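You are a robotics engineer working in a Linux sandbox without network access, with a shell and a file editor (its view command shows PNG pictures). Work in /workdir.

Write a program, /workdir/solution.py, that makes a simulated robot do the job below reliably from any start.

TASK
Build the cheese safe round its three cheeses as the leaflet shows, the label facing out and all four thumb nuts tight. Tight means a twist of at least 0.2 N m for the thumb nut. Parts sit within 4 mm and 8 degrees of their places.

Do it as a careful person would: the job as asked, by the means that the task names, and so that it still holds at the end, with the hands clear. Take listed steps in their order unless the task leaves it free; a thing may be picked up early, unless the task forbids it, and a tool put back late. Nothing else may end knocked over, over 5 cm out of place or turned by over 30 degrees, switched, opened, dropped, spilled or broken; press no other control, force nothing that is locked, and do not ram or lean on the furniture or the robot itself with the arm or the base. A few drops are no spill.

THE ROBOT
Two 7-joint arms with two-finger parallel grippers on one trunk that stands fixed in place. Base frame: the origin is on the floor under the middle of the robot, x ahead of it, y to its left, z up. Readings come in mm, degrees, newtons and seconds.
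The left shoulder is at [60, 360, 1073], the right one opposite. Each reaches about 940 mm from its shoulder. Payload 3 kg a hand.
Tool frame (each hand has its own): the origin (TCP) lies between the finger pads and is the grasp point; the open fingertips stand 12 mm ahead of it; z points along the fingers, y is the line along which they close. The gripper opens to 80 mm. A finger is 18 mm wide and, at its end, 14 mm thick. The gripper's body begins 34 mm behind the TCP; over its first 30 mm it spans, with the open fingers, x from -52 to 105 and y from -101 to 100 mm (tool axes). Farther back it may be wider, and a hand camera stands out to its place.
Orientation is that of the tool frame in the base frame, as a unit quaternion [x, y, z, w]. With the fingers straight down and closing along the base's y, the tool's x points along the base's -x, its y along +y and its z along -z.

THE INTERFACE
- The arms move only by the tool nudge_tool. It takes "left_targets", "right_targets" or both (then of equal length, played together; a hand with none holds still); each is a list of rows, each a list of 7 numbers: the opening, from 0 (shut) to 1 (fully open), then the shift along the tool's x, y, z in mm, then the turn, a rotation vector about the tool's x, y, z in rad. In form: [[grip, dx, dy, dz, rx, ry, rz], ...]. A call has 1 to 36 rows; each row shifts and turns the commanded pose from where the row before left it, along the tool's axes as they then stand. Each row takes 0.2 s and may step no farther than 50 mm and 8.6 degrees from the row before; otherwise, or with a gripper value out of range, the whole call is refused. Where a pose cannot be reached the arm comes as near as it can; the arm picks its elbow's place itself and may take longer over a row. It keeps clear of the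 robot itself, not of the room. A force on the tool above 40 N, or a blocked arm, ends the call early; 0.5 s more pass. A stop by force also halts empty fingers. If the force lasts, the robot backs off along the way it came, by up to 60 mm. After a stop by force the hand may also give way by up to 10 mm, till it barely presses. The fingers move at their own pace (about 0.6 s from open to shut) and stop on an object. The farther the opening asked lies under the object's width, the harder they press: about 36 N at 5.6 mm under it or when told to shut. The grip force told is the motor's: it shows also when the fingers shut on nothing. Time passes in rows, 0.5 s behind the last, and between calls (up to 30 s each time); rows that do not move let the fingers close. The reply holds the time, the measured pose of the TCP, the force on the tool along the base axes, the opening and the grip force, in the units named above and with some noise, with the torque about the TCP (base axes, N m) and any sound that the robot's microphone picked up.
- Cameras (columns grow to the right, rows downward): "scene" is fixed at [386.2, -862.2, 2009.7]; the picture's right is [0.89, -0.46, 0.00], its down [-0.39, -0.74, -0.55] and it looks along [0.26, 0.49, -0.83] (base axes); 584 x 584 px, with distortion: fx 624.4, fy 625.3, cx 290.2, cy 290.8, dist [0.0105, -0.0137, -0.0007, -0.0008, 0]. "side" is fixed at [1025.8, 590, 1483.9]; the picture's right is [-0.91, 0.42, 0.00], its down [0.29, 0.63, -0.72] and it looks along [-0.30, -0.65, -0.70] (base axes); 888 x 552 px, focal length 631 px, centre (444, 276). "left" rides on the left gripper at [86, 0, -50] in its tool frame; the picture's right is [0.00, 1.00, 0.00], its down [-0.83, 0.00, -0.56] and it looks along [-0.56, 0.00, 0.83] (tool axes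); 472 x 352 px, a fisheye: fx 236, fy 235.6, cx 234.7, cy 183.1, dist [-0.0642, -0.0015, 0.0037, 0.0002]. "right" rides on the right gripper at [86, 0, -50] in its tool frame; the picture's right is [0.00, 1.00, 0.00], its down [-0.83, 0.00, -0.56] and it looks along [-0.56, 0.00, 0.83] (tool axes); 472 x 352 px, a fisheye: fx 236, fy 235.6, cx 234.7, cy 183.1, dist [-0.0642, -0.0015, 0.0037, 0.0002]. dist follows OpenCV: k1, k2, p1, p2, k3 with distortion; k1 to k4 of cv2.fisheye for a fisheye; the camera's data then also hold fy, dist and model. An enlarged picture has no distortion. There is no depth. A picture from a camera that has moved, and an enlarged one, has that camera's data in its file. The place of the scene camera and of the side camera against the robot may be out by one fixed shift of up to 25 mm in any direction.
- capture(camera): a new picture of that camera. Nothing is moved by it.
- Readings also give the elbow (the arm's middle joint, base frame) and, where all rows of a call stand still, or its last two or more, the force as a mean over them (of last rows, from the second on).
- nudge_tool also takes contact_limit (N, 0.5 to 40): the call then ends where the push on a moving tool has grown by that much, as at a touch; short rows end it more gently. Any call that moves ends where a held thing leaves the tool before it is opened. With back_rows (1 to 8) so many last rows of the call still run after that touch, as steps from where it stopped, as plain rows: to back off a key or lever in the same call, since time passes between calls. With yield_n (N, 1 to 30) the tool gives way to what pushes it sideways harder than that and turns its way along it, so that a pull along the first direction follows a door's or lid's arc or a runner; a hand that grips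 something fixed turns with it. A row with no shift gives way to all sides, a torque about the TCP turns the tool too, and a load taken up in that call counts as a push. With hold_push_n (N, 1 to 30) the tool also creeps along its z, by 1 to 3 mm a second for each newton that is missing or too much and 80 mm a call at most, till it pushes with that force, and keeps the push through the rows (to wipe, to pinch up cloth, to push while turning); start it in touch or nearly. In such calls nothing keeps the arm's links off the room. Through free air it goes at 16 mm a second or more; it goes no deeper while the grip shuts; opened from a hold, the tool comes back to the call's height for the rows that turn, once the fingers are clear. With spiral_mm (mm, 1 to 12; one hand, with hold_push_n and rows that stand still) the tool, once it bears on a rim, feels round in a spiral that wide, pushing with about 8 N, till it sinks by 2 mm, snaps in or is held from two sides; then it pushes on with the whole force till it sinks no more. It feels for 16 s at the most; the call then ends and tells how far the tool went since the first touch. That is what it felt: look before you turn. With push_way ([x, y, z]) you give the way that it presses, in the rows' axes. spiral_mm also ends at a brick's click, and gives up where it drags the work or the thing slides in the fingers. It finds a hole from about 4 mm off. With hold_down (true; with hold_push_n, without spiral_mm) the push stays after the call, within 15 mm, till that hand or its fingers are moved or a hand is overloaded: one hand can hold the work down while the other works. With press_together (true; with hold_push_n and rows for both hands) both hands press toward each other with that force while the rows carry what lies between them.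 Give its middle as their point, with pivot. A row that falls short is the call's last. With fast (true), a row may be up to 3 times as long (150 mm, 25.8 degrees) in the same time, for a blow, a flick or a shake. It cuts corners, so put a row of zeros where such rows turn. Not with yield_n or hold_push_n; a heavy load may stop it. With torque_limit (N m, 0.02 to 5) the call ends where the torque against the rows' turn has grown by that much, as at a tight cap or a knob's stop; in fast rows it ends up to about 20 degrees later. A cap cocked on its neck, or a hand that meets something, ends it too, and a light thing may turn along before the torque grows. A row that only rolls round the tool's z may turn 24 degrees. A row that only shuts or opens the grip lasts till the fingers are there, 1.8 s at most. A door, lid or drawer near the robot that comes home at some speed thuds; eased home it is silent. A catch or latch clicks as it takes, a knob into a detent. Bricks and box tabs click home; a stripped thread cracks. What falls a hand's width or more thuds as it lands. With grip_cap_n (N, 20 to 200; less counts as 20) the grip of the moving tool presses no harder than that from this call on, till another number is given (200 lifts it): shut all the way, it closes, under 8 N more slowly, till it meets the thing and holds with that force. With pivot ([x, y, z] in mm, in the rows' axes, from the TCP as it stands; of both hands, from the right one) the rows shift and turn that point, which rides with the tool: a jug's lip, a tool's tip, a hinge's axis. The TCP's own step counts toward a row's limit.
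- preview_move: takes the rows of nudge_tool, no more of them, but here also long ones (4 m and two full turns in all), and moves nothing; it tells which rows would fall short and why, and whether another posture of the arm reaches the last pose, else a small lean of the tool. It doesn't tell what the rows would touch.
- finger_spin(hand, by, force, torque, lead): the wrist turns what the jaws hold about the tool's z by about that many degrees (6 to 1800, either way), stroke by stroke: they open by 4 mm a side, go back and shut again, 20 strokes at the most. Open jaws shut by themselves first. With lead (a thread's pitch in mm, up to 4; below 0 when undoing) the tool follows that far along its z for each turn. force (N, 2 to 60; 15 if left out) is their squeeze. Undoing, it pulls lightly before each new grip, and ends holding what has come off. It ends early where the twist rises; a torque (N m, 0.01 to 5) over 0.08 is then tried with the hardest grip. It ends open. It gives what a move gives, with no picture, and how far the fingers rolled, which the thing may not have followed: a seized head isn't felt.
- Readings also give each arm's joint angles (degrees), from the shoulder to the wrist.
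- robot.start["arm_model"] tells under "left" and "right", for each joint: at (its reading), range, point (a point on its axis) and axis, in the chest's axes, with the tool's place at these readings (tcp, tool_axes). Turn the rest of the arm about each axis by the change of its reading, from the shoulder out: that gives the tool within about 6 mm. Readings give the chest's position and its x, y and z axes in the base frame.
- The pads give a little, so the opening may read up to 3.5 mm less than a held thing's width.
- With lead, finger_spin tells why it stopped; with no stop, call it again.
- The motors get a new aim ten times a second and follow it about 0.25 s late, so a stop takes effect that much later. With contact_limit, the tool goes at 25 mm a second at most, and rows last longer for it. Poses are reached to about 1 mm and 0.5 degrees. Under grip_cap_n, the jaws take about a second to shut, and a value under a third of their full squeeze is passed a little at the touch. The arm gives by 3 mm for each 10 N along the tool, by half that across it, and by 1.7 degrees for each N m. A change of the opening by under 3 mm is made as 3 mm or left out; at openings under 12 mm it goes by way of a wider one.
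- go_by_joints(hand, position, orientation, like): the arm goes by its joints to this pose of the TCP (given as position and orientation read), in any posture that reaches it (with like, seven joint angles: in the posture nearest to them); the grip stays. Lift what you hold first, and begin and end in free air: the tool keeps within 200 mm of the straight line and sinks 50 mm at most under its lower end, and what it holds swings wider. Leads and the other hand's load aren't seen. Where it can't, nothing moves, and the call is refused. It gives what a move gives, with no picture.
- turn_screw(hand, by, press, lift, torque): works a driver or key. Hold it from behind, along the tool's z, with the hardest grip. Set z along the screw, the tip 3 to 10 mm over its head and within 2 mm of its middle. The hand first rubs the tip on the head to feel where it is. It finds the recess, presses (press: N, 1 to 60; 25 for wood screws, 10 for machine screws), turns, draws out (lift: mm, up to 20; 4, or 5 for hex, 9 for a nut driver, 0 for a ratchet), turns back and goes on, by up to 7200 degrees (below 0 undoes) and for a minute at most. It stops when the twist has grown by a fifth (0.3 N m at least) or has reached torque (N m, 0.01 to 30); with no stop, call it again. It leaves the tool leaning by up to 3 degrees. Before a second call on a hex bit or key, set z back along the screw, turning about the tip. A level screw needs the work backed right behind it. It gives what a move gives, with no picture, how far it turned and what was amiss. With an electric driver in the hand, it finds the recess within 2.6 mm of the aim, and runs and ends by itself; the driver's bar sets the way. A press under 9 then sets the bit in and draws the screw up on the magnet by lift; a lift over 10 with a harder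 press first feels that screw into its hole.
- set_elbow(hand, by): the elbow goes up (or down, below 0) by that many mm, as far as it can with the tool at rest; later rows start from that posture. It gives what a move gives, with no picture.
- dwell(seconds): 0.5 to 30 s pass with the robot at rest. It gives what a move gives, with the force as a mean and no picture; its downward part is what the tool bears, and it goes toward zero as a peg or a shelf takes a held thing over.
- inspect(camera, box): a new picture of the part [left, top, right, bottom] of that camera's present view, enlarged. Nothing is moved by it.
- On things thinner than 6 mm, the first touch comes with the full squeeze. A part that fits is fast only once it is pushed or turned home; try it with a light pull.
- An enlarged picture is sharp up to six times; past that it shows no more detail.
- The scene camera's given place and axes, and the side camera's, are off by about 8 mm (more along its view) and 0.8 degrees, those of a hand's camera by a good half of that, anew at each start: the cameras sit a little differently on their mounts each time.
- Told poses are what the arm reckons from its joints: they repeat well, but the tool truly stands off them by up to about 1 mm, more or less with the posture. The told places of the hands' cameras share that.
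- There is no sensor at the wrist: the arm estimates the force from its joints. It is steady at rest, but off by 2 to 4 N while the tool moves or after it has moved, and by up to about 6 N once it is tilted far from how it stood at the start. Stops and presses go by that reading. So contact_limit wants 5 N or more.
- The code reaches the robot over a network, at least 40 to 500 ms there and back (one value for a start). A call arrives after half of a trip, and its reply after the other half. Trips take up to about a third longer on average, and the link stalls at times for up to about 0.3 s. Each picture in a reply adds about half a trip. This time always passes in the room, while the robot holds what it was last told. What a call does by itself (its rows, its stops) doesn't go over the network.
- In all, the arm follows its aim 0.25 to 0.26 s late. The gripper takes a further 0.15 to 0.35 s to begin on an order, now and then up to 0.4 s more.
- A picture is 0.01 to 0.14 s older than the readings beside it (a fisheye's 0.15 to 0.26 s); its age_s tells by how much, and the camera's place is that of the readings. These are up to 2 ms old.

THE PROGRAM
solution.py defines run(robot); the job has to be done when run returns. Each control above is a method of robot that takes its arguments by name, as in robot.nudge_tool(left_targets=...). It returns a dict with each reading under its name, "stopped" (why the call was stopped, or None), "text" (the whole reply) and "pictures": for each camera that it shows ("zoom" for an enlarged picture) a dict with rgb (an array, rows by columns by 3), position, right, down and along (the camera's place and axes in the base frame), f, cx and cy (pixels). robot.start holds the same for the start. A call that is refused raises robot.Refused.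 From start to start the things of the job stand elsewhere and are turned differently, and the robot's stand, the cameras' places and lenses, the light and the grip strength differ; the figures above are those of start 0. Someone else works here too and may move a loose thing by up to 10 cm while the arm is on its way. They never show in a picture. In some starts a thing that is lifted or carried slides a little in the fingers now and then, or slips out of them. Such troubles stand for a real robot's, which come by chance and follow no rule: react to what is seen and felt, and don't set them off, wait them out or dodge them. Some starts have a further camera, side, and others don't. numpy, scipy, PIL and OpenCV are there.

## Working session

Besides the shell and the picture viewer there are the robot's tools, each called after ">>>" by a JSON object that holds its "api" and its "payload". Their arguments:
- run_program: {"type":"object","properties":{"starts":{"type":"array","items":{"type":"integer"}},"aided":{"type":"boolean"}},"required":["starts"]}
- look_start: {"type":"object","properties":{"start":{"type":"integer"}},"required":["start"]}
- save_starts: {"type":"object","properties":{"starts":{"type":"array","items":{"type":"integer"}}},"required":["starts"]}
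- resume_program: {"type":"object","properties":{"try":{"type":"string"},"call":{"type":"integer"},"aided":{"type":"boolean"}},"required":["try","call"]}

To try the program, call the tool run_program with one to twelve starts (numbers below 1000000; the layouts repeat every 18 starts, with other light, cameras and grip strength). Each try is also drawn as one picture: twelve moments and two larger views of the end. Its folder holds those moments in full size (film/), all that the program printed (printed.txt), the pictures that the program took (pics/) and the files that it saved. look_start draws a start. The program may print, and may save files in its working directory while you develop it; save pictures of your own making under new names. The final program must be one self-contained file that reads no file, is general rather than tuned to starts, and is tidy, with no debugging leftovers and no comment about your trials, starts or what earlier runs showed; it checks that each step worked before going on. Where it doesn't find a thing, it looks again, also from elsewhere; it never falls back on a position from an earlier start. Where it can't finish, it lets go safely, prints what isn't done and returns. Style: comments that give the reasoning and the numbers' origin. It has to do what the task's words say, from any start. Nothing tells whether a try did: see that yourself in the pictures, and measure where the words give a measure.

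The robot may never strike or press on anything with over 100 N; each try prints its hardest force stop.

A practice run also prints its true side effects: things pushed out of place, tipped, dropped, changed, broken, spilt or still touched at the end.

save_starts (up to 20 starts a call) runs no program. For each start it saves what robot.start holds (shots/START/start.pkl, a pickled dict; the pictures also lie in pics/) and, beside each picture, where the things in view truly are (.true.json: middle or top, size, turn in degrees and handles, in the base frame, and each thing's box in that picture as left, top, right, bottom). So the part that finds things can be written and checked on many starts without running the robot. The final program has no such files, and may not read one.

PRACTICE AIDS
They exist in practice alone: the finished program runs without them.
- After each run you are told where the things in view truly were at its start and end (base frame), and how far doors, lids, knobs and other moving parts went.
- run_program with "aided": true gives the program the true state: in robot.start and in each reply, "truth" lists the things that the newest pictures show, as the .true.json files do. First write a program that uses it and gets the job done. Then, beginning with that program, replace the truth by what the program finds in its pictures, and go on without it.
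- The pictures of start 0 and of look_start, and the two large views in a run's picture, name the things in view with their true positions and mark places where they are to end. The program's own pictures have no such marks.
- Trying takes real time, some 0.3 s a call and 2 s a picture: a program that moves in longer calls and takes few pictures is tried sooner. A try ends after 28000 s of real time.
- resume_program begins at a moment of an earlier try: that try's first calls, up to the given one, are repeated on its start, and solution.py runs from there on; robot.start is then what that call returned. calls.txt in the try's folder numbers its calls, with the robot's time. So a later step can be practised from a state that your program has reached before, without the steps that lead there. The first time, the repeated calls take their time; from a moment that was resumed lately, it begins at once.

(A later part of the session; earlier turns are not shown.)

```bash
cd /workdir; sed -n 1,470p dev/builder.py
```

```text
# ----------------------------------------------------------------------------
# Grips
# ----------------------------------------------------------------------------

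NUT_HOLD = 15.0     # the TCP's height over a nut's underside
# The same for the cheeses, with their widths there: low down, where the cone is nearly upright too.
CHEESE_HOLDS = {"goat cheese": (15, 44.8), "washed cheese": (16, 44), "ashed cheese": (17, 42)}


def roof_grips():
    """By the handle. Where the arm is too short for that the hand leans, and
    the pads stay a little wider until the roof is lifted and turns with them."""
    return [Grip(tool_pose(0, 0, 27, yaw, 0, lean), 16 + abs(lean) / 5, 19, hover=70, drawback=abs(lean),
                 settled=tool_pose(0, 0, 27, yaw))
            for lean in (0, 3, -3, 6, -6, 9, -9, 12, -12) for yaw in (0, 180)]


def rim_grips():
    """One finger in the base's recess, one outside its long edge. Off the middle,
    away from the camera's side, so that the camera clears the rod."""
    return [Grip(tool_pose(-side * along, 69.7 * edge, 28.3, 90 - 90 * side), 46.6, 5, hover=60)
            for along in (15, 22, 30) for side in (-1, 1) for edge in (-1, 1)]


def rack_grips():
    """By an end bar, 11 mm towards the camera, so that the rod passes between the hand's body and the camera."""
    return [Grip(tool_pose(82 * end, 11 * side, 25.5, 90 * side), 8, 15, hover=70)
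            for end in (-1, 1) for side in (-1, 1)]


def cheese_grips(kind):
    """A little towards the rack's middle, which keeps the hand's body off the rods, or farther, past the posts.
    A cheese is round, so the hand may come from any side; squarely across the slate is best."""
    height, width = CHEESE_HOLDS[kind]
    depth = SHAPES[kind].high[2] - height + 12
    return [Grip(turn("z", about) @ tool_pose(-inward * np.sign(CHEESES[kind]), 0, height, yaw), width, depth,
                 hover=depth + 25, drawback=abs(about) / 10 + 4 * inward, shut=width - 3.5)
            for inward in (3, 7) for about in range(-90, 90, 15) for yaw in (0, 180)]


def post_grips():
    """At the very top, so that the hand's body stays 4 mm over the rod when the post is home."""
    return [Grip(tool_pose(0, 0, POST_HEIGHT - 8, yaw), 26, 20) for yaw in (0, 90, 180, 270)]


def corner_grips(panel):
    """A top corner, with the hand tilted back in the panel's plane. That reaches
    farther, and leaves the top rail free for the other hand."""
    half = panel.shape.high[0]
    return [Grip(tool_pose(end * (half - inward), 0, PANEL_HEIGHT - 0.8 * inward, 90 - 90 * end, -tilt), 6,
                 1.3 * inward + 12, drawback=(12 - inward) + abs(tilt - 45) / 5, margin=12 if panel.has_fallen else 6.5)
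            for end in (-1, 1) for inward in (12, 9, 6) for tilt in (35, 45, 55, 65)]


def rail_grip(panel, end, inward=42):
    """The top rail, upright, so near one end that the camera looks down on that end's face."""
    return Grip(tool_pose(end * (panel.shape.high[0] - inward), 0, PANEL_HEIGHT - 8, 90 - 90 * end), 6, 20)


def nut_grips():
    """The fingertips end 3 mm over the nut's underside. It has no front, so its own x is taken along the tool's."""
    return [Grip(tool_pose(0, 0, NUT_HOLD, yaw), 25, 15, settled=tool_pose(0, 0, NUT_HOLD, 0))
            for yaw in range(0, 360, 15)]


class Makeshift(Grip):
    """Only good for standing a part up, or for bringing it nearer."""

    is_makeshift = True


def handy(arm, part, grips):
    """Those grips with which the hand comes from above, keeps its wrist bent and stays clear of the part itself."""
    return [grip for grip in grips for tool in [part.pose @ grip.pose]
            if tool[2, 2] < -0.3 and arm.reaches(tool) and arm.want_of_bend(tool) < 20
            and clearance(grip.pose, grip.opening, part.shape.skin) > 1]


def post_makeshifts(post):
    """For one that has toppled or stands too far off; the fingers stop 5 mm short. At 40 degrees to its axis,
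    the hand can both take it lying and stand it up. Its two ends are alike, so at need its foot serves as its top."""
    ends = [(np.eye(4), 0)] + [(shift(z=POST_HEIGHT) @ turn("y", 180), 25)] * post.has_fallen
    return [Makeshift(end @ pose, 26, 26, hover=50, settled=pose, margin=margin,
                      drawback=abs(abs(tilt) - 40) / 2 + (118 - height) / 3 + 4 * (6.5 - margin) + flip)
            for tilt, yaw, height, margin in product(range(-115, 125, 10), range(0, 360, 90), (118, 108, 65), (6.5, 3))
            for pose in [tool_pose(0, 0, height, yaw, tilt) @ shift(z=-5)] for end, flip in ends]


def round_makeshifts(part):
    """The same for a nut or a cheese. Best is a grip with which it comes upright between -15 and 45 degrees
    of tilt, as the hand then clears the table. A grip by its two faces can only move it to where there is room."""
    if part.kind == "nut":
        heights, width, short, squeeze = (6, 11), 25, 7, np.inf
    else:
        heights, width, short, squeeze = CHEESE_HOLDS[part.kind][:1], CHEESE_HOLDS[part.kind][1], 3, 3.5
    level = np.degrees(np.arctan2(part.pose[2, 1], part.pose[2, 0]))
    holds = [(tool_pose(0, 0, height, level + yaw, tilt), width, max(abs(tilt - 15) - 30, 0) / 2 + (height - heights[0]) / 3)
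             for tilt, yaw, height in product(range(-175, 185, 10), range(0, 360, 15), heights)]
    holds += [(frame(part.shape.middle) @ turn("z", level + about) @ turn("x", 90) @ tool_pose(0, 0, 0, yaw),
               part.shape.high[2], 40) for about in range(0, 360, 15) for yaw in (0, 180)]
    # Where there is little room, the fingers open less widely, and take it only with their tips.
    return [Makeshift(pose @ shift(z=-short - less), span, 0.7 * width + 8, hover=0.7 * width + 33, margin=6.5 - less,
                      shut=max(span - squeeze, 0), drawback=drawback + 30 * slope + 4 * less)
            for pose, span, drawback in holds for slope in [abs(part.pose[2, :3] @ pose[:3, 1])] if slope < 0.45
            for less in (0, 3)]


def panel_makeshifts(panel):
    """For one that leans on something: anywhere on the top rail or high on a stile, at any tilt in its plane."""
    half = panel.shape.high[0]
    spots = [*product(np.linspace(12 - half, half - 12, 7), [PANEL_HEIGHT - 8]), *product((9 - half, half - 9), (104, 88))]
    return [Makeshift(tool_pose(x, 0, z, yaw, tilt), 6, 30, hover=50, drawback=abs(tilt) / 10 + (PANEL_HEIGHT - z) / 10)
            for (x, z), yaw, tilt in product(spots, (0, 180), range(-60, 61, 15))]


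def makeshift_grips(part):
    grips = round_makeshifts(part) if part.shape.is_round else post_makeshifts(part) if part.kind == "post" else []
    return sorted(grips, key=lambda grip: grip.drawback)


def pressing_grips(part, shut):
    """The fingertips on a part that lies flat, best where it is lowest. Wide open, they press about its middle or along
    a rim; shut, anywhere on the rim. For each place and turn of the hand, a list of tilts, which reach farther."""
    if part.has_fallen:
        width, thickness, height = part.shape.high
        face = shift(z=height / 2) @ turn("x", -90 * np.sign(part.pose[2, 1])) @ shift(z=thickness)
        half, spots = np.array([width, height / 2]), [face @ turn("z", 90)]
    else:
        face, half, spots = shift(z=part.shape.top), part.shape.boxes[0, 1, :2], []
    for quarter in range(4):
        along, out = half[quarter % 2], half[1 - quarter % 2]
        spare = along - 56      # beside the fingers
        spots += [face @ turn("z", 90 * quarter) @ shift(x, out - 10)
                  for x in ((0, spare, -spare) if spare > 20 else (0,) if spare > 0 else ())]
    if shut:
        spots = [face @ shift(*(half - 10) * way) for way in lattice((-1, -1), (1, 1), 0.5) if np.abs(way).max() == 1]
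    spots = [raised(part.pose @ spot, 6) for spot in spots]
    lowest = min(spot[2, 3] for spot in spots)
    # A tilted fingertip touches with its lower edge, 9 mm off its middle.
    return [[Grip(inverse(part.pose) @ tool_pose(*spot[:3, 3], yaw_of(spot) + yaw, tilt) @ shift(5 * np.sign(tilt), 0, -12),
                  4 if shut else 80, 0, margin=0, drawback=abs(tilt) + spot[2, 3] - lowest + 40 * shut)
             for tilt in (0, 20, -20, 28, -28, 35, -35)]
            for spot in spots for yaw in (range(0, 360, 30) if shut else (90, 270))]


# ----------------------------------------------------------------------------
# The job
# ----------------------------------------------------------------------------

CHEESES = {"goat cheese": -52, "ashed cheese": 0, "washed cheese": 52}     # along the rack, as the leaflet shows
# Each panel with the rods that it stands between. The front is the base's -y side.
WALLS = [("long panel", ((-95, 70), (95, 70))), ("short panel", ((95, -70), (95, 70))),
         ("short panel", ((-95, -70), (-95, 70))), ("labelled panel", ((-95, -70), (95, -70)))]
POST_YAWS = {(-95, -70): 0, (95, -70): 90, (95, 70): 180, (-95, 70): 270}     # both grooves face along the walls

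# All fits have about 1 mm of play. Where a part lands on a rim, these steps to the side are tried in turn.
SIDESTEPS = [(0, 0), (0, 0), (0.7, 0.7), (-0.7, -0.7), (0.7, -0.7), (-0.7, 0.7), (1.3, 0), (-1.3, 0), (0, 1.3), (0, -1.3)]
GROOVE_STEPS = [0, 0, 1.2, -1.2, 0.5, -0.5, 2.3, -2.3]

# A panel goes in one corner at a time. Each stage names the corner that it tests (0 near, 1 far) and its
# poses: the near corner's distance from its groove's floor, its depth, and how much higher the far corner is.
# Backing the near end against its groove's floor gives the far corner all of the play.
ENTRY = [(0, [(2.5, 4, 10)]), (1, [(-0.2, 4, 7), (-0.3, 7, 1.5)]), (1, [(0.3, 15, 0.5)])]

# By way of these stances the left wrist stays bent on its way to a level grip, and back from it; from the arm model.
TO_LEVEL, FROM_LEVEL = (640, 250, 940, 180, 0, -90), (670, 70, 960, 180, 10, 20)

PITCH = 1.0         # of the rods' M6 thread
STROKE = 280.0      # what the wrist can turn through, with 15 degrees to spare at each end
TIGHT = 0.2         # N m, as the task asks


def edge_goal(panel, props):
    """A panel that lies flat can't be pinched. Its goal is the table's front edge before the left arm, with the grip
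    at a top corner 30 mm out in the air. If it lies on something, it first has to get 18 mm clear of that."""
    grip = min(corner_grips(panel), key=lambda grip: grip.drawback - (panel.pose @ grip.pose)[2, 1])
    fingers = (panel.pose @ grip.pose)[:3, 2]
    heading = np.degrees(np.arctan2(fingers[1], fingers[0])) - yaw_of(panel.pose)
    face = lattice((-panel.shape.high[0], 0, 0), (panel.shape.high[0], 0, PANEL_HEIGHT), 20)
    if not len(props) and abs(panel.pose[2, 1]) < np.cos(np.radians(6)):    # something unseen is under its higher half
        props = apply(panel.pose, face[apply(panel.pose, face)[:, 2] > panel.middle[2]])
    room = room_map(props, ROOM)

    def to_edge(carried, yaws):
        x, y, _ = np.moveaxis(carried(grip.pose[:3, 3]), -1, 0)
        misses = np.abs(x - TABLE_AREA[0][0] + 30) - 6, np.abs(y - 65) - 85, np.abs(wrap(yaws + heading - 17)) - 15
        return 20 * np.clip(misses, 0, None).sum(0)

    def off_props(carried, yaws):
        return 100 * (18 - np.min([room(carried(point)) for point in face], 0)).clip(0) + to_edge(carried, yaws) / 50

    return off_props if len(props) else to_edge


def reach_goal(arm, grips, things=np.zeros((0, 3))):
    """Any place where the arm has 35 mm to spare at one of these grips, and the hand has room among the things."""
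    def goal_cost(carried, yaws):
        places = np.array([carried(grip.pose[:3, 3]) for grip in grips])
        return (20 * (35 - arm.spare_reach(places)).clip(0) + 5 * (110 - room(places)).clip(0)).min(0)

    room = room_map(things, ROOM)
    return goal_cost


def cost_after(moves, part, goal_cost):
    end = moves[-1] @ part.pose
    return goal_cost(partial(apply, end), yaw_of(end))


class Builder(Bench):
    def __init__(self, robot):
        super().__init__(robot)
        self.surveys = 0
        self.shaken = False     # has something come down near the cheeses?
        self.label_side = -1    # the sign of y on the labelled panel's outer face

    def steps(self):
        steps = [("look round", self.survey), ("clear the roof out of the way", self.park_roof),
                 ("bring the base within reach", self.fetch_base), ("rack", self.fit_rack),
                 ("slide the base to the work place", self.slide_to_work)]
        steps += [(kind, partial(self.set_cheese, kind)) for kind in CHEESES]
        steps += [(f"post {i + 1}", partial(self.set_post, rod)) for i, rod in enumerate(RODS)]
        steps += [(kind, partial(self.set_panel, kind, rods)) for kind, rods in WALLS]
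        steps += [("roof", self.set_roof)]
        steps += [(f"nut {i + 1}", partial(self.set_nut, rod)) for i, rod in enumerate(RODS)]
        return steps

    def carry_out(self, step):
        """A step takes up from wherever its part is, so after a mishap it can simply be begun again."""
        for attempt in range(8):
            try:
                if attempt:
                    self.take_stock(doubt_base=attempt % 3 == 0)    # what goes wrong again and again may be its place
                self.take_posture(self.right)
                step()
                break
            except Mishap as mishap:
                print(f"Starting the step again: {mishap}.")
                for arm in self.arms:
                    arm.misses.append(arm.bound_for)
        else:
            raise Failure("it went wrong eight times")
        # Once a wall stands, the hand can't get at the cheeses any more.
        if self.shaken and not any(part.kind in PANELS for part in self.built()):
            self.shaken = False
            self.carry_out(self.check_cheeses)

    # -- what is where

    def take_stock(self, doubt_base=False):
        """Get the hands off the work, and find what may have moved."""
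        self.get_clear()
        if (doubt_base or self.has_knocked) and self.built():
            self.lost.insert(0, self.top_board())
        self.has_knocked = False
        self.shaken |= any(np.linalg.norm((part.middle - self.base.place)[:2]) < 250 for part in self.lost)
        self.find_lost()

    def find(self, kind, views, count=1, foot=0.0):
        """Add so many parts of this kind, standing `foot` mm over the table, to the known ones."""
        for pose, _ in candidates(views, SHAPES[kind], *TABLE_AREA, count + 8, shift(z=foot)):
            part = Part(kind, pose)
            if overlaps(part, self.parts):
                continue
            reach = 14 if kind in PANELS else 6     # a panel's top says little about where it ends
            support = fit(best_views(part, views), {part: freedom(part)}, self.parts, reach)[part]
            if support > 0.4 and not overlaps(part, self.parts):
                self.parts.append(part)
                if len(self.all_of(kind)) == count:
                    return
        raise Mishap(f"a {kind} is not to be seen")

    def find_plain_panels(self, views):
        """The stand has four slots 52 mm apart. The labelled panel is in the one at one end, the other long one at the
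        other. The short ones between them are half hidden; each is looked at again before it is taken."""
        first = self.all_of("labelled panel")[0]
        guesses = [Part("long panel", first.pose @ shift(y=3 * 52 * side)) for side in (-1, 1)]
        supports = [fit(best_views(guess, views), {guess: STANDING}, self.parts)[guess] for guess in guesses]
        if max(supports) < 0.4:
            raise Mishap("the long panel is not to be seen")
        last = guesses[np.argmax(supports)]
        self.parts += [last] + [Part("short panel", between(first.pose, last.pose, share)) for share in (1 / 3, 2 / 3)]

    def survey(self):
        """Each new attempt looks from other places."""
        self.parts, views, sightings = [], [], []
        jog = np.array([-8, 30, 0, 10]) * (-1) ** self.surveys * ((self.surveys + 1) // 2)
        self.surveys += 1
        for arm in self.arms:
            arm.camera.mount = nominal_mount()
        for stances in LOOK_ROUND:
            views += self.look_from(np.array(stances) + jog)
            if not self.parts:
                for view in views:
                    learn_table_tone(view)
                for kind in ("base", "roof"):
                    found = candidates(views[1:], SHAPES[kind], *TABLE_AREA, 1)
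                    if not found:
                        raise Mishap(f"the {kind} is not to be seen")
                    self.parts.append(Part(kind, nearest_turn(found[0][0], -90, 180)))
            for view in views[-2:]:
                for part in self.parts:
                    seen = apply(view.seen_pose(part), part.shape.points)
                    if view.shows(seen).mean() > 0.7 and np.linalg.norm(seen, axis=1).mean() < 520:
                        arm = getattr(self, view.camera.hand)
                        sightings.append(sighting(self.enlarged(arm, apply(part.pose, part.shape.points), 15), part))
        cameras = [trace.view.camera for trace in calibrate(filter(None, sightings))]
        if min(cameras.count(arm.camera) for arm in self.arms) < 2:
            raise Mishap("too little was seen to tell how the cameras sit")
        for kind, count, foot in [("rack", 1, 0), ("slate", 1, 0), *[(cheese, 1, SLATE_TOP) for cheese in CHEESES],
                                  ("post", 4, 0), ("nut", 4, 0), ("labelled panel", 1, STAND_FLOOR)]:
            self.find(kind, views, count, foot)
        self.find_plain_panels(views)
        for cheese in self.all_of(*CHEESES):
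            cheese.pose = nearest_turn(placed(*cheese.place, yaw_of(self.all_of("slate")[0].pose)), -90, 180)
        self.parts += [Part("stand", panel.pose @ shift(z=-STAND_FLOOR)) for panel in self.all_of(*PANELS)]

    # -- step 1: the base, where the right arm reaches all four rods

    def park_roof(self):
        """The base has to pass where the roof lies. The roof waits at the table's
        right end, crosswise, with its middle 60 mm inside the edge."""
        arm = self.right
        roof = self.fetch("roof", roof_grips())
        self.lift(arm, 15)
        cloud = self.cloud()
        spots = [placed(x, TABLE_AREA[0][1] + 60, TABLE, yaw) for x in range(680, 780, 30) for yaw in (0, 180)]
        self.put_down(arm, max(spots, key=lambda spot: clearance(self.tool_for(arm, spot), 16, cloud, roof)
                               - abs(arm.twist(self.tool_for(arm, spot))) / 5))

    def slide_base(self, handle, grips, goal_cost):
        """By its own rim or by its rack, with a grip that brings it far. Returns whether the arm had one."""
        arm, base = self.right, self.base

        def plan(grip):
            planner = slide_planner(base, self.cloud([base, *self.built()]), 0, np.arange(-45, 46, 5), goal_cost)
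            return planner(arm, Grip(inverse(base.pose) @ handle.pose @ grip.pose, grip.width, grip.depth))

        for grip in grips:
            moves = self.best_grip(arm, handle, [grip]) and plan(grip)
            grip.drawback = cost_after(moves, base, goal_cost) / 20 if moves else np.inf
        grip = self.take(arm, handle, grips)
        if not grip:
            return False
        self.leave(arm)
        self.follow(handle)
        moves, hold = plan(grip) or [np.eye(4)], inverse(arm.aim) @ base.pose
        try:
            self.move({arm: [move @ arm.aim for move in moves[::-2][::-1]]}, step=30, settle=1)
        finally:
            base.pose = arm.pose @ hold
            base.pose = placed(*base.place[:2], TABLE, yaw_of(base.pose))
            self.follow(base)
        self.let_go(arm)
        return True

    def rack_seat(self, grip, spare):
        """The rack's seat, turned either way, at which the arm can keep this grip; None if there is none."""
        seats = placed(0, 0, FLOOR, 0), placed(0, 0, FLOOR, 180)
        return next((seat for seat in seats if self.right.reaches(self.base.pose @ seat @ grip.pose, spare)), None)

    def fetch_base(self):
        arm, base = self.right, self.base
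        for _ in range(6):
            if any(self.rack_seat(grip, 20) is not None for grip in rack_grips()):
                return
            if self.slide_base(base, rim_grips(), reach_goal(arm, rack_grips())):
                self.check_base(arm)
            else:
                self.drag(base, reach_goal(arm, rim_grips()))
        raise Failure("the base doesn't come along")

    # -- setting parts in

    def loose(self, kind):
        return [part for part in self.all_of(kind) if part.seat is None]

    def top_board(self):
        """The base; once that is hidden under the roof, the roof, which tells as well where it is."""
        return next((part for part in self.built() if part.kind == "roof"), self.base)

    def check_base(self, arm):
        """See where the base is now. Its many parallel edges give even a wrong fit a support of 0.5."""
        self.base.pose = placed(*self.base.place[:2], TABLE, yaw_of(self.base.pose))
        self.follow(self.base)
        board = self.top_board()
        if not self.look(arm, board, least=0.6):
            self.lost.append(board)
            raise Mishap("the base isn't where it was")
        self.follow(board)

    def surroundings(self, part):
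        """Points of what is in a flat part's way, and of what it lies on. A nut that can be moved isn't in the way."""
        (level, half), top = part.footprint(), apply(part.pose, part.shape.hull)[:, 2].max()
        obstacles, props = [np.zeros((0, 3))], [np.zeros((0, 3))]
        for other in self.in_room():
            points = apply(other.pose, other.shape.skin)
            outside = (np.abs(apply(inverse(level), points)[:, :2]) - half).max(1)
            is_low = points[:, 2] < top + 3
            bears = is_low & (other is not part) & (outside[is_low] < -3).any()
            props.append(points[bears])
            if other not in self.loose("nut") or not self.way_to_take([other], nut_grips()):
                obstacles.append(points[(outside > 8) & ~bears])
        return np.vstack(obstacles), np.vstack(props)

    def plan_drag(self, part, goal_cost):
        """The arm, grip and moves that bring a flat part nearest to its goal.
        Shut fingers find room where open ones don't, but can't turn the part."""
        overhang, widest = (75, 180) if part.kind in PANELS else (0, 30)
        obstacles, best, least = self.surroundings(part)[0], None, np.inf
        for shut, turns in (False, np.arange(-widest, widest + 1, 10)), (True, np.zeros(1)):
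            plan = slide_planner(part, obstacles, overhang, turns, goal_cost)
            for grips, arm in product(pressing_grips(part, shut), self.arms):
                grip = self.best_grip(arm, part, handy(arm, part, grips))
                moves = grip and plan(arm, grip)
                if moves and len(moves) > 1:
                    cost = (cost_after(moves, part, goal_cost) + 10 * (len(moves) + grip.drawback)
                            + 300 * arm.misses_at(raised(part.pose @ grip.pose, 30)))
                    if cost < least:
                        best, least = (arm, grip, moves), cost
        if best is None:
            raise Failure(f"the {part.kind} can be neither taken nor slid where it is")
        return best

    def clear_way(self, part, goal_cost):
        """Plan a drag, and move the nuts out of its way. Returns the plan."""
        body = lattice(part.shape.low, part.shape.high, 12)
        for _ in range(7):
            plan = self.plan_drag(part, goal_cost)
            swept = np.vstack([apply(move @ part.pose, body) for move in plan[2]])
            room = room_map(swept, ROOM)
            choice = self.way_to_take([nut for nut in self.loose("nut") if room(nut.place) < 30], nut_grips())
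            if not choice:
                return plan
            arm = choice[0]
            self.take_posture(arm)
            if self.take(*choice):
                self.lift(arm, 15)
                self.put_down(arm, self.free_spot(arm, swept))
        raise Mishap("a nut lies in the way")

    def drag(self, part, goal_cost):
        """The pads grip wood better than the table does, so a flat part follows fingertips that press on it."""
        arm, grip, moves = self.clear_way(part, goal_cost)
        tool = part.pose @ grip.pose
        self.take_posture(arm)
        self.travel(arm, arm.within_reach(raised(tool, 30)), grip.opening)
        self.lost.append(part)
        if not self.feel(arm, raised(tool, 3), step=4.0):
            self.feel(arm, raised(tool, -14), step=1.0)
        hold = inverse(arm.pose) @ part.pose
        self.play({arm: arm.rows([move @ arm.aim for move in moves], 15, 5)},
                  hold_push_n=15 if part is self.base else 12, push_way=(-arm.aim[2, :3]).tolist())
        part.pose = arm.pose @ hold
        self.play({arm: arm.rows([arm.within_reach(raised(arm.aim, 40))], 20)})
        self.take_stock()

    def way_to_take(self, parts, grips):
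        """An arm, one of the parts and its grips, or None. What lies on the base
        or has toppled comes first, as it may be in the way."""
        def makeshifts(parts):
            for part in parts:
                yield min(((arm, part, handy(arm, part, makeshift_grips(part))) for arm in self.arms),
                          key=lambda choice: self.rate_grips(*choice)[0])

        parts = list(filter(self.on_base, parts)) or parts
        parts = sorted(parts, key=lambda part: np.linalg.norm(part.place - self.base.place))
        standing = [part for part in parts if not part.has_fallen]
```

```bash
cd /workdir; sed -n 471,990p dev/builder.py | head -c 29500
```

```text
        choices = chain(makeshifts(part for part in parts if part.has_fallen),
                        product((self.right, self.left), standing, [grips]), makeshifts(standing))
        return next((choice for choice in choices if self.best_grip(*choice)), None)

    def fetch(self, kind, grips):
        """Get a part of this kind into the right hand, and clear of what bore it. The left hand
        passes on, over the table, what lies too far; what has toppled is stood up first."""
        for _ in range(8):
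            for arm in self.arms:
                if arm.held and (arm is self.left or arm.held.kind != kind or arm.grip.is_makeshift):
                    self.put_down(arm, self.free_spot(arm))
            if self.right.held:
                return self.right.held
            choice = self.way_to_take(self.loose(kind), grips)
            if choice:
                arm, part, _ = choice
                self.take_posture(arm)
                if self.take(*choice):
                    if self.on_base(part):
                        self.withdraw(arm)
                    self.lift(arm, 24 if kind == "post" else 15)    # over the nuts, and the slate
            elif flat := [part for part in self.loose(kind) if kind in ("roof", "rack") or part.shape is TOPPLED["post"]]:
                self.drag(flat[0], reach_goal(self.right, grips, self.cloud(flat)))
            else:
                raise Failure(f"no {kind} can be taken where it is")
        raise Failure(f"no {kind} came to hand")

    def bring_over(self, seat, height, see_hold=True, see_base=True):
        """Hold the part `height` mm over its seat, by pictures of how it sits in the fingers and of the base."""
        arm = self.right
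        for _ in range(3):
            before = self.tool_for(arm, self.base.pose @ seat, height)
            self.travel(arm, before)
            if see_hold:
                self.check_hold(arm)
            if see_base:
                self.check_base(arm)
            distance, angle = gap(before, self.tool_for(arm, self.base.pose @ seat, height))
            if distance < 3 and angle < 2:
                return

    def lower(self, goal):
        """Slide the held part down its guides. A stop may be no more than a rub, so it gets three tries."""
        arm = self.right
        for _ in range(3):
            if self.feel(arm, goal) < 2.5:
                return
            self.lift(arm, 3)
        raise Mishap(f"the {arm.held.kind} sticks on its way down")

    def ease_in(self, target, above, below, may_swing):
        """Lower the held part from `above` to `below` mm over the target. Where it lands on a rim
        instead, the hand feels that or the part swings in the fingers: try again a little to the side.
        Returns the target as it was met."""
        arm = self.right
        for sidestep in SIDESTEPS:
            aim = target @ shift(*sidestep)
            self.move({arm: [self.tool_for(arm, aim, above)]}, settle=1)
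            touched, hold = self.feel(arm, self.tool_for(arm, aim, below), 6.0, 1.5) > 4, arm.held.pose
            swung = may_swing and not touched and self.check_hold(arm, SWUNG) > 1.5
            arm.held.pose = hold
            if not touched and not swung:
                return aim
            self.lift(arm, above - below + 8 if may_swing else 3)
            if may_swing:
                self.check_hold(arm)
        raise Mishap(f"the {arm.held.kind} doesn't go in")

    def see_seated(self, part, seat, viewpoint):
        """See that the part has stayed in its seat; from a second side, if in doubt. Where its height
        is open too, a picture is good to about 3 mm along the line of sight; a rim would lift it by 6."""
        arm = self.right
        for pose in (viewpoint, raised(viewpoint, 110) @ turn("z", 50 * np.sign(arm.twist(viewpoint)))):
            if gap(arm.aim, pose)[0] > 1:
                self.travel(arm, arm.within_reach(pose))
            part.pose = self.base.pose @ seat
            seen = self.look(arm, part, sigma=STANDING_ROUND if part.shape.is_round else SEATED)
            distance, angle = gap(part.pose, self.base.pose @ seat)
            if seen and distance < (3.5 if part.shape.is_round else 5) and angle < 5:
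                return
            part.pose = raised(part.pose, max((self.base.pose @ seat)[2, 3] - part.place[2], 0))
            if part.kind != "roof":     # which hides the base
                self.check_base(arm)
        raise Mishap(f"the {part.kind} doesn't sit right")

    def release(self, seat):
        arm, part = self.right, self.right.held
        self.let_go(arm)
        self.see_seated(part, seat, arm.aim)
        part.seat = seat

    # -- step 2: the rack

    def fit_rack(self):
        arm, rack = self.right, self.all_of("rack")[0]
        if arm.held and self.rack_seat(arm.grip, 8) is None:
            self.put_down(arm, rack.home)       # the base has been moved
        if not arm.held:
            self.fetch_base()
            rack.pose = nearest_turn(rack.pose, yaw_of(self.base.pose), 180)
        grips = [grip for grip in rack_grips() if self.rack_seat(grip, 15) is not None]
        for grip in grips:
            grip.drawback = abs(yaw_of(self.rack_seat(grip, 15))) / 10     # it is turned round only if need be
        self.fetch("rack", grips)
        seat = self.rack_seat(arm.grip, 8)
        self.bring_over(seat, ROD_TOP)
        self.move({arm: [self.tool_for(arm, self.base.pose @ seat, 19)]}, step=25, settle=1)
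        self.check_hold(arm)
        self.check_base(arm)
        self.ease_in(self.base.pose @ seat, 9, -1, may_swing=True)
        self.release(seat)

    def slide_to_work(self):
        arm, rack = self.right, self.all_of("rack")[0]

        def spare_reach(carried):
            return np.min([arm.spare_reach(carried((*rod, ROD_TOP + POST_HEIGHT))) for rod in RODS], 0)

        def goal_cost(carried, yaws):
            spare = spare_reach(carried)
            return 4 * np.abs(wrap(yaws + 90)) + 3 * (80 - spare).clip(0) + 40 * (25 - spare).clip(0)

        if not self.slide_base(rack, rack_grips(), goal_cost):
            self.drag(self.base, reach_goal(arm, rack_grips()))
            raise Mishap("the rack's bar was out of reach")
        self.lift(arm, 100)
        self.check_base(arm)
        if spare_reach(partial(apply, self.base.pose)) < 15:
            raise Mishap("the base hasn't come along")

    # -- step 3: the cheeses

    def set_cheese(self, kind):
        """Each keeps the turn that it had on the slate, as far as the rods leave the hand room for that."""
        arm = self.right
        self.fetch(kind, cheese_grips(kind))
        cloud = self.cloud()

        def cost(seat):
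            tool = self.tool_for(arm, self.base.pose @ seat)
            cramped = clearance(tool, arm.grip.opening, cloud) < 1.5 or not arm.reaches(tool)
            return abs(yaw_of(seat)) + 1000 * cramped

        seat = min((placed(CHEESES[kind], 0, FLOOR + SLAT_TOP, yaw) for yaw in range(-180, 180, 15)), key=cost)
        self.bring_over(seat, 20)
        self.move({arm: [self.tool_for(arm, self.base.pose @ seat, 5)]})
        self.feel(arm, self.tool_for(arm, self.base.pose @ seat, -0.5), 6.0, 1.5)
        self.release(seat)

    def check_cheeses(self):
        """Look at those that have been set; one that has been pushed loses its seat and is set again."""
        arm = self.right
        for cheese in self.all_of(*CHEESES):
            if cheese.seat is not None:
                seat, cheese.seat = cheese.seat, None
                self.see_seated(cheese, seat, self.lookout(arm, self.base.pose @ tool_pose(seat[0, 3], 0, 110, 0)))
                cheese.seat = seat
            elif cheese.home is not None:
                self.set_cheese(cheese.kind)

    # -- step 4: the posts

    def set_post(self, rod):
        arm, seat, mouth = self.right, placed(*rod, FLOOR, POST_YAWS[rod]), ROD_TOP - FLOOR
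        self.fetch("post", [grip for grip in post_grips() if abs(arm.twist(self.base.pose @ seat @ grip.pose)) < 135])
        self.travel(arm, self.against_table(arm, self.tool_for(arm, self.base.pose @ seat, mouth + 28)))
        self.check_hold(arm)
        self.bring_over(seat, mouth + 14, see_hold=False)
        target = self.ease_in(self.base.pose @ seat, mouth + 3, mouth - 6, may_swing=False)
        self.lower(self.tool_for(arm, target, 12))
        self.stir_in(self.base.pose @ seat)
        self.release(seat)

    def stir_in(self, target):
        """The socket has less play than the rod, so the post often lands on its rim, 6 mm high. Lightly
        pressed, and swung round its top by a degree, its foot goes round the rod until it drops in."""
        arm = self.right
        for press in (0.6, 1.0, 0.3, 1.4, 0.6, 1.0):
            if self.feel(arm, self.tool_for(arm, target, -1.5), 6.0, 1.5) < 4:
                return
            pressed = self.tool_for(arm, target, self.pose_of(arm.held)[2, 3] - target[2, 3] - press)
            swings = [turn("z", way) @ turn("y", 1.0) @ turn("z", -way) for way in range(0, 540, 45)]
            self.move({arm: [pressed @ swing for swing in swings] + [pressed]})
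        raise Mishap("the post doesn't go into its socket")

    # -- steps 5 and 6: the panels

    def hand_over_pose(self, yaw):
        """The left hand's, with the panel turned like this and low over the barest place that both arms reach."""
        left, panel, cloud = self.left, self.left.held, self.cloud()
        room = room_map(cloud, ROOM)
        tools = [self.tool_for(left, placed(*spot, TABLE + 10, yaw)) for spot in lattice((680, -160), (780, -40), 20)]
        tools.sort(key=lambda tool: -room(apply(tool @ panel.pose, panel.shape.skin)).min())
        for height, tool in product(range(0, 200, 5), tools):
            tool = raised(tool, height)
            if (left.reaches(tool, 25) and not left.misses_at(raised(tool, 20)) and clearance(tool, left.grip.opening, cloud, panel) > 8
                    and clearance(tool @ shift(z=-left.grip.hover), left.grip.opening, cloud) > 12):
                return tool
        raise Failure("there is no room to hand the panel over")

    def hand_over(self, panel):
        """The left hand holds the panel out, far end to the right, just over the table;
        the right one looks at its face and at its end, and takes it by the top rail."""
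        left, right = self.left, self.right
        end = -np.sign(left.grip.pose[0, 3])
        grip = rail_grip(panel, end)
        pose = self.hand_over_pose(-90 * end)
        if left.aim[2, 1] > 0.7:
            self.travel(left, tool_pose(*FROM_LEVEL))
        self.travel(left, raised(pose, 20))
        if self.feel(left, pose, step=4.0):     # it has sagged
            self.lift(left, 6)
        self.leave(left)
        try:
            above = panel.pose @ grip.pose @ shift(z=-grip.hover)
            views = []
            for pose in (above @ shift(65, 25, -30) @ turn("z", 65), above):
                self.travel(right, pose, grip.opening, make_room=False)
                views.append(self.enlarged(right, apply(panel.pose, panel.shape.skin), 10))
            if fit(views, {panel: HELD_OUT}, self.in_room(), 16, FROM_AFAR)[panel] < 0.4:
                raise Mishap(f"the {panel.kind} can't be made out in the left hand")
            if panel.kind == "labelled panel":
                self.label_side = label_side(views[0], panel)
            hand = apply(left.pose, hand_skin(6))       # a short panel leaves little room between the hands
            grips = [rail_grip(panel, end, inward) for inward in (42, 34, 26)]
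            grip = max(grips, key=lambda grip: min(clearance(panel.pose @ grip.pose, grip.opening, hand), 5))
            self.reach_round(right, panel, grip)
            self.close_on(right, panel, grip)
        except Mishap:
            panel.pose, panel.hand, left.held = inverse(left.pose) @ panel.pose, left.name, panel
            raise
        self.let_go(left)

    def take_panel(self, panel):
        """Returns whether a hand has a grip on it. Only the left one comes in level, with its y up and as for edge_goal."""
        def is_handy(arm, grip):
            tool = panel.pose @ grip.pose
            return tool[2, 2] < -0.4 or (arm is self.left and tool[2, 1] > 0.7
                                         and 80 < yaw_of(tool) < 135 and -60 < tool[1, 3] < 190)

        on_base = self.on_base(panel)
        choices = [(self.right, [rail_grip(panel, -1), rail_grip(panel, 1)]), (self.left, corner_grips(panel))]
        for arm, grips in choices + [(arm, handy(arm, panel, panel_makeshifts(panel))) for arm, _ in choices]:
            grips = [grip for grip in grips if is_handy(arm, grip)]
            grip = self.best_grip(arm, panel, grips)
            if grip is None:
                continue
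            if arm is self.right or grip.is_makeshift:
                self.take_posture(arm)
            elif (panel.pose @ grip.pose)[2, 1] > 0.7:
                self.travel(arm, arm.rest)
                self.take_posture(arm, slack=10)
                self.travel(arm, self.lookout(arm, tool_pose(*TO_LEVEL)))
            else:
                self.take_posture(arm, ELBOW_RIGHT, slack=5)
            if self.take(arm, panel, grips):
                panel.shape = SHAPES[panel.kind]
                self.feel(arm, arm.within_reach(raised(arm.aim, 160 if on_base else 32)), limit=10.0)
                return True
        return False

    def regrip(self, panel):
        """Stand the panel on the table and slide the right hand to its proper grip.
        On its 6 mm foot it would topple, so the fingers stay close round it."""
        arm, grip = self.right, rail_grip(panel, np.sign(panel.pose[0, 0]))
        spot = self.free_spot(arm)
        self.touch_down(arm, spot)
        self.leave(arm)
        panel.pose = panel.home = spot
        self.set_opening(arm, 13.0)
        along = apply(inverse(spot), arm.aim[:3, 3])[0] - grip.pose[0, 3]
        for pose in spot @ shift(along) @ grip.pose, spot @ grip.pose:
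            self.feel(arm, pose)
        if not self.look(arm, panel):
            self.lost.append(panel)
            raise Mishap(f"the {panel.kind} doesn't stand as it should")
        self.feel(arm, spot @ shift(apply(inverse(spot), panel.place)[0]) @ grip.pose)
        self.close_on(arm, panel, grip)
        self.lift(arm, 32)

    def fetch_panel(self, kind):
        """Into the right hand: from the stand by way of the left one, or from wherever it has ended up."""
        panel = min(self.loose(kind), key=lambda part: (part.home is None, np.linalg.norm(part.place - self.left.shoulder)))
        for _ in range(10):
            if self.right.held is panel and self.right.grip.is_makeshift:
                self.regrip(panel)
            for arm in self.arms:
                if arm.held and (arm.held is not panel or arm.grip.is_makeshift):
                    self.put_down(arm, self.free_spot(arm))
            if self.left.held:
                self.hand_over(panel)
            if self.right.held:
                return panel
            if not self.take_panel(panel):
                if not panel.has_fallen:
                    break
                self.drag(panel, edge_goal(panel, self.surroundings(panel)[1]))
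        raise Failure(f"the {kind} can't be taken where it is")

    def check_panel_hold(self):
        """Across the pads by its edges, between them by its end face. Returns that face as it looks now."""
        arm, panel = self.right, self.right.held
        view, before = self.view_of_held(arm), panel.pose
        fit([view], {panel: ACROSS_PADS}, reach=4)
        panel.pose = EndFace(view, panel).measured_pose()
        if panel.pose is None or fit([view], {panel: ACROSS_PADS}, reach=0)[panel] < 0.45:
            panel.pose = before
            raise Mishap(f"the {panel.kind} doesn't sit in the fingers as it did")
        sink, swing = gap(panel.pose @ arm.grip.pose, np.eye(4))
        if sink > 6 or swing > 3.5:     # held like that, it swings farther at every rub
            raise Mishap(f"the {panel.kind} hangs askew in the fingers")
        return EndFace(view, panel)

    def wall(self, rods, seen=False):
        """A frame at the floor of the first rod's groove, level with the posts' tops, with x towards
        the other groove; on request from pictures, as each post has 1 mm of play on its rod."""
        arm = self.right
        tops = [Part("post top", self.base.pose @ placed(*rod, EAVES, POST_YAWS[rod])) for rod in rods]
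        for top in tops if seen else ():
            expected, view = top.pose, self.enlarged(arm, apply(top.pose, top.shape.skin), 8)
            if not view or fit([view], {top: IN_SOCKET}, [self.base, arm.held], 4)[top] < 0.7 or gap(expected, top.pose)[0] > 5:
                raise Mishap("a post's top can't be made out")
        near, far = (top.place + GROOVE * max(top.pose[:3, :2].T, key=lambda axis: axis @ (other.place - top.place))
                     for top, other in (tops, tops[::-1]))
        return placed(*near[:2], self.base.place[2] + EAVES, np.degrees(np.arctan2(*(far - near)[1::-1])))

    def tool_at_wall(self, wall, along, depth, rise=0.0, near=0.0, far=0.0):
        """Where the tool has to be for the held panel's lower corner on the camera's side to be `along` from
        its groove's floor and `depth` deep, the far corner `rise` higher, and the two `near` and `far` aside."""
        panel = self.right.held
        half, end = panel.shape.high[0], np.sign(panel.pose[0, 0])
        lie = turn("z", np.degrees((far - near) / (2 * half))) @ turn("y", -np.degrees(rise / (2 * half)))
        return wall @ shift(along, near, -depth) @ lie @ inverse(panel.pose @ placed(end * half, 0, 0, 90 + 90 * end))

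    def enter_grooves(self, rods, aside):
        """Returns the wall's frame and the sidesteps with which both corners went in."""
        arm, misses = self.right, [0, 0]
        while max(misses) < len(GROOVE_STEPS):
            # Right over its slot the panel would hide one of the posts, and the other would hide its foot.
            self.travel(arm, self.tool_at_wall(self.wall(rods), 1, -36, 0, aside, aside))
            face = self.check_panel_hold()
            self.check_base(arm)
            wall, sidesteps = self.wall(rods, seen=True), [GROOVE_STEPS[count] for count in misses]
            along, _, rise = ENTRY[0][1][0]
            self.move({arm: [self.tool_at_wall(wall, along, depth, rise, *sidesteps) for depth in (-36, -4)]}, settle=1)
            for corner, poses in ENTRY:
                # A corner that lands on a post swings the panel by 2 degrees or more; a rub, by a third of that.
                if any(self.feel(arm, self.tool_at_wall(wall, *pose, *sidesteps), 6.0, 1.5) > 1.5 for pose in poses) \
                        or EndFace(self.view_of_held(arm), arm.held).moved_since(face) > 0.5:
                    misses[corner] += 1
                    break
            else:
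                return wall, sidesteps
            self.feel(arm, raised(arm.aim, 50), limit=12.0)
        raise Mishap(f"the {arm.held.kind} doesn't find its grooves")

    def set_panel(self, kind, rods):
        arm, panel = self.right, self.fetch_panel(kind)
        middle = apply(self.base.pose, (*np.mean(rods, 0), DECK))
        outward = (middle - self.base.place) * (1, 1, 0)

        def drawback(rods):
            tool = self.tool_at_wall(self.wall(rods), 0, 0)
            label_inside = kind == "labelled panel" and self.label_side * (tool @ panel.pose)[:3, 1] @ outward < 0
            return abs(arm.twist(tool)) + 1000 * label_inside

        rods = min((rods, rods[::-1]), key=drawback)
        # The panel is measured beside its slot: outside, against the table, where the arm allows that.
        aside = 45 * np.sign(self.wall(rods)[:3, 1] @ outward)
        if not arm.is_at_ease(self.tool_at_wall(self.wall(rods), 1, -36, 0, aside, aside)):
            aside = -aside
        try:
            wall, sidesteps = self.enter_grooves(rods, aside)
            self.lower(self.tool_at_wall(wall, 0.8, EAVES - DECK - 9, 0, *sidesteps))
        except Mishap:
            arm.grip.is_makeshift = True    # it may not sit as it seems to
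            raise
        self.feel(arm, self.tool_at_wall(wall, 0.8, EAVES - DECK + 1, 0, *sidesteps), 6.0, 1.5)
        yaw = yaw_of(inverse(self.base.pose) @ self.pose_of(panel))
        seat = placed(*np.mean(rods, 0), DECK, 90 * round(yaw / 90))
        self.let_go(arm)
        heading = np.degrees(np.arctan2(outward[1], outward[0]))
        faces = [tool_pose(*middle[:2], TABLE + ROD_TOP + 40, heading + turned) for turned in (0, 30, -30, 50, -50)]
        self.see_seated(panel, seat, next(pose for pose in faces if abs(arm.twist(pose)) < 125))
        if kind == "labelled panel":
            self.label_side = label_side(self.enlarged(arm, apply(panel.pose, panel.shape.skin)), panel)
            if self.label_side * panel.pose[:3, 1] @ outward < 0:
                raise Mishap("the label faces inward")
        panel.seat = seat

    # -- step 7: the roof

    def set_roof(self):
        arm, seat, mouth = self.right, shift(z=EAVES), ROD_TOP - EAVES
        if arm.held or self.on_base(self.all_of("roof")[0]):
            self.put_down(arm, self.fetch("roof", roof_grips()).home)
        # The held roof hides everything, so the rods are looked at first, from where the hand will be.
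        self.travel(arm, self.base.pose @ tool_pose(0, 0, ROD_TOP + 90, 0), 80)
        self.check_base(arm)
        self.fetch("roof", roof_grips())
        seat = min((seat, seat @ turn("z", 180)),
                   key=lambda seat: abs(arm.twist(self.tool_for(arm, self.base.pose @ seat))))
        self.bring_over(seat, mouth + 14, see_base=False)
        target = self.ease_in(self.base.pose @ seat, mouth + 4, mouth - 8, may_swing=True)
        self.lower(self.tool_for(arm, target, 4))
        if self.feel(arm, self.tool_for(arm, target, -1.5), 6.0, 1.5) > 4:
            raise Mishap("the roof doesn't reach the posts")
        self.release(seat)

    # -- step 8: the nuts

    def is_on_rod(self, nut, rod):
        x, y, z = apply(inverse(self.base.pose), self.pose_of(nut)[:3, 3])
        return np.hypot(x - rod[0], y - rod[1]) < 8 and EAVES < z < ROD_TOP - 3

    def find_rod(self, rod):
        """Its tip, from two sides at right angles; the wrist ends wound back for the first stroke."""
        arm, tip = self.right, Part("rod end", self.base.pose @ shift(*rod, ROD_TOP))
        views = []
        for twist in (STROKE / 2 - 90, STROKE / 2):
            self.travel(arm, self.tool_for(arm, placed(*tip.place, arm.easy_yaw(tip.place) + twist), 22))
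            views.append(self.enlarged(arm, apply(tip.pose, tip.shape.skin), 10))
        if fit(views, {tip: STANDING_ROUND}, reach=5)[tip] < 0.5:
            raise Mishap("the rod's tip can't be made out")
        return placed(*tip.place, arm.easy_yaw(tip.place) + STROKE / 2)

    def start_nut(self, rod):
        """A nut slides 6 mm onto its rod before the thread takes. Set on the tip up to 2 mm off, it
        centres itself when it is turned under a light push."""
        arm = self.right
        for _ in range(3):
            nut = self.fetch("nut", nut_grips())
            place = apply(self.base.pose, (*rod, ROD_TOP))
            self.bring_over(placed(*rod, ROD_TOP, arm.easy_yaw(place) + STROKE / 2 - 90 - yaw_of(self.base.pose)), 22)
            if abs(nut.place[2] - NUT_HOLD) < 2:
                break
            # It has slid, and may hang askew: it is set on the roof, between the rod and the handle, and taken anew.
            spot = apply(self.base.pose, (0.55 * rod[0], 0.8 * rod[1], EAVES + ROOF))
            self.put_down(arm, placed(*spot, yaw_of(self.pose_of(nut))))
        else:
            raise Mishap("the nut keeps sliding in the fingers")
        tip = self.find_rod(rod)
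        self.move({arm: [self.tool_for(arm, tip, 3)]}, settle=1)
        for way in (1, -1, 1):
            self.feel(arm, raised(arm.aim, tip[2, 3] - 7 - (arm.aim @ nut.pose)[2, 3]), 6.0, 1.2)
            if self.pose_of(nut)[2, 3] < tip[2, 3] - 3.5:
                return nut
            self.play({arm: arm.rows([raised(arm.aim, -1.5)], 1.0) + arm.roll(way * STROKE)})
        raise Mishap("the nut doesn't go onto its rod")

    def stroke(self, nut, shut, degrees=STROKE, step=23.9):
        """Wind the wrist back with open fingers if need be, shut them, and turn the nut, following it down its
        thread. Once it is home the pads slip, at a twist that goes with their squeeze and can't harm the thread."""
        arm, rows = self.right, []
        if arm.twist(arm.aim) - degrees < -STROKE / 2 - 5:
            arm.opening = 33.0
            upright = tool_pose(*arm.aim[:2, 3], nut.place[2] + NUT_HOLD, yaw_of(arm.aim))
            rows = arm.still(1) + arm.rows([upright], 5.0) + arm.roll(arm.twist(arm.aim) - STROKE / 2)
        arm.opening = shut
        if self.play({arm: rows + arm.still(1)}, grip_cap_n=32) or not arm.pinches(arm.grip):
            raise Mishap("the nut isn't between the fingers")
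        lead = min(PITCH * degrees / 360, nut.place[2] - self.base.place[2] - EAVES - ROOF)
        stopped = self.play({arm: arm.rows([raised(arm.aim, -lead)], 1.0) + arm.roll(degrees, step) + arm.still(2)})
        nut.pose = shift(*arm.pose[:2, 3], nut.place[2] - lead)
        if stopped:
            raise Mishap(stopped)

    def felt_twist(self, nut):
        """The twist that the nut holds against a short turn, less the reading with open fingers. Friction in
        the wrist's joints hides a changing part of it, so the best of several tries counts."""
        arm, best = self.right, 0.0
        for _ in range(8):
            self.stroke(nut, 0.0, 6, 2)
            held = arm.moment[2]
            self.set_opening(arm, 33.0)
            best = max(best, held - arm.moment[2])
            if best >= TIGHT:
                break
        return best

    def set_nut(self, rod):
        arm = self.right
        nut = next((nut for nut in self.loose("nut") if self.is_on_rod(nut, rod)), None)
        if nut is None or not (arm.held or self.take(arm, nut, nut_grips())):
            nut = self.start_nut(rod)
        self.leave(arm)
        # Six turns, or eight strokes, bring it onto the roof. They are made with the lightest grip, the last with a firm one.
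        twist = 0.0
        for light_strokes in (8, 2, 2):
            if twist < TIGHT:
                for _ in range(light_strokes):
                    self.stroke(nut, 22.0)
                self.stroke(nut, 0.0, step=12)
                twist = max(twist, self.felt_twist(nut))
        if twist < TIGHT / 2:   # a free nut reads a quarter at most
            raise Mishap("the nut doesn't come tight")
        if twist < TIGHT:
            print(f"A nut has come to its stop, but only {twist:.2f} N m of its twist could be felt.")
        self.let_go(arm)
        self.check_base(arm)
        seat = shift(*rod, EAVES + ROOF)
        self.see_seated(nut, seat, arm.aim)
        nut.seat = seat


def run(robot):
    builder = Builder(robot)
    steps = builder.steps()
    for number, (name, step) in enumerate(steps):
        try:
            builder.carry_out(step)
        except Exception as error:      # whatever it was, nothing may stay in the hands
            print(f"Giving up at '{name}': {error}. Not done: {', '.join(name for name, _ in steps[number:])}.")
            break
    else:
        print("The cheese safe is built.")
    builder.stand_down()
```

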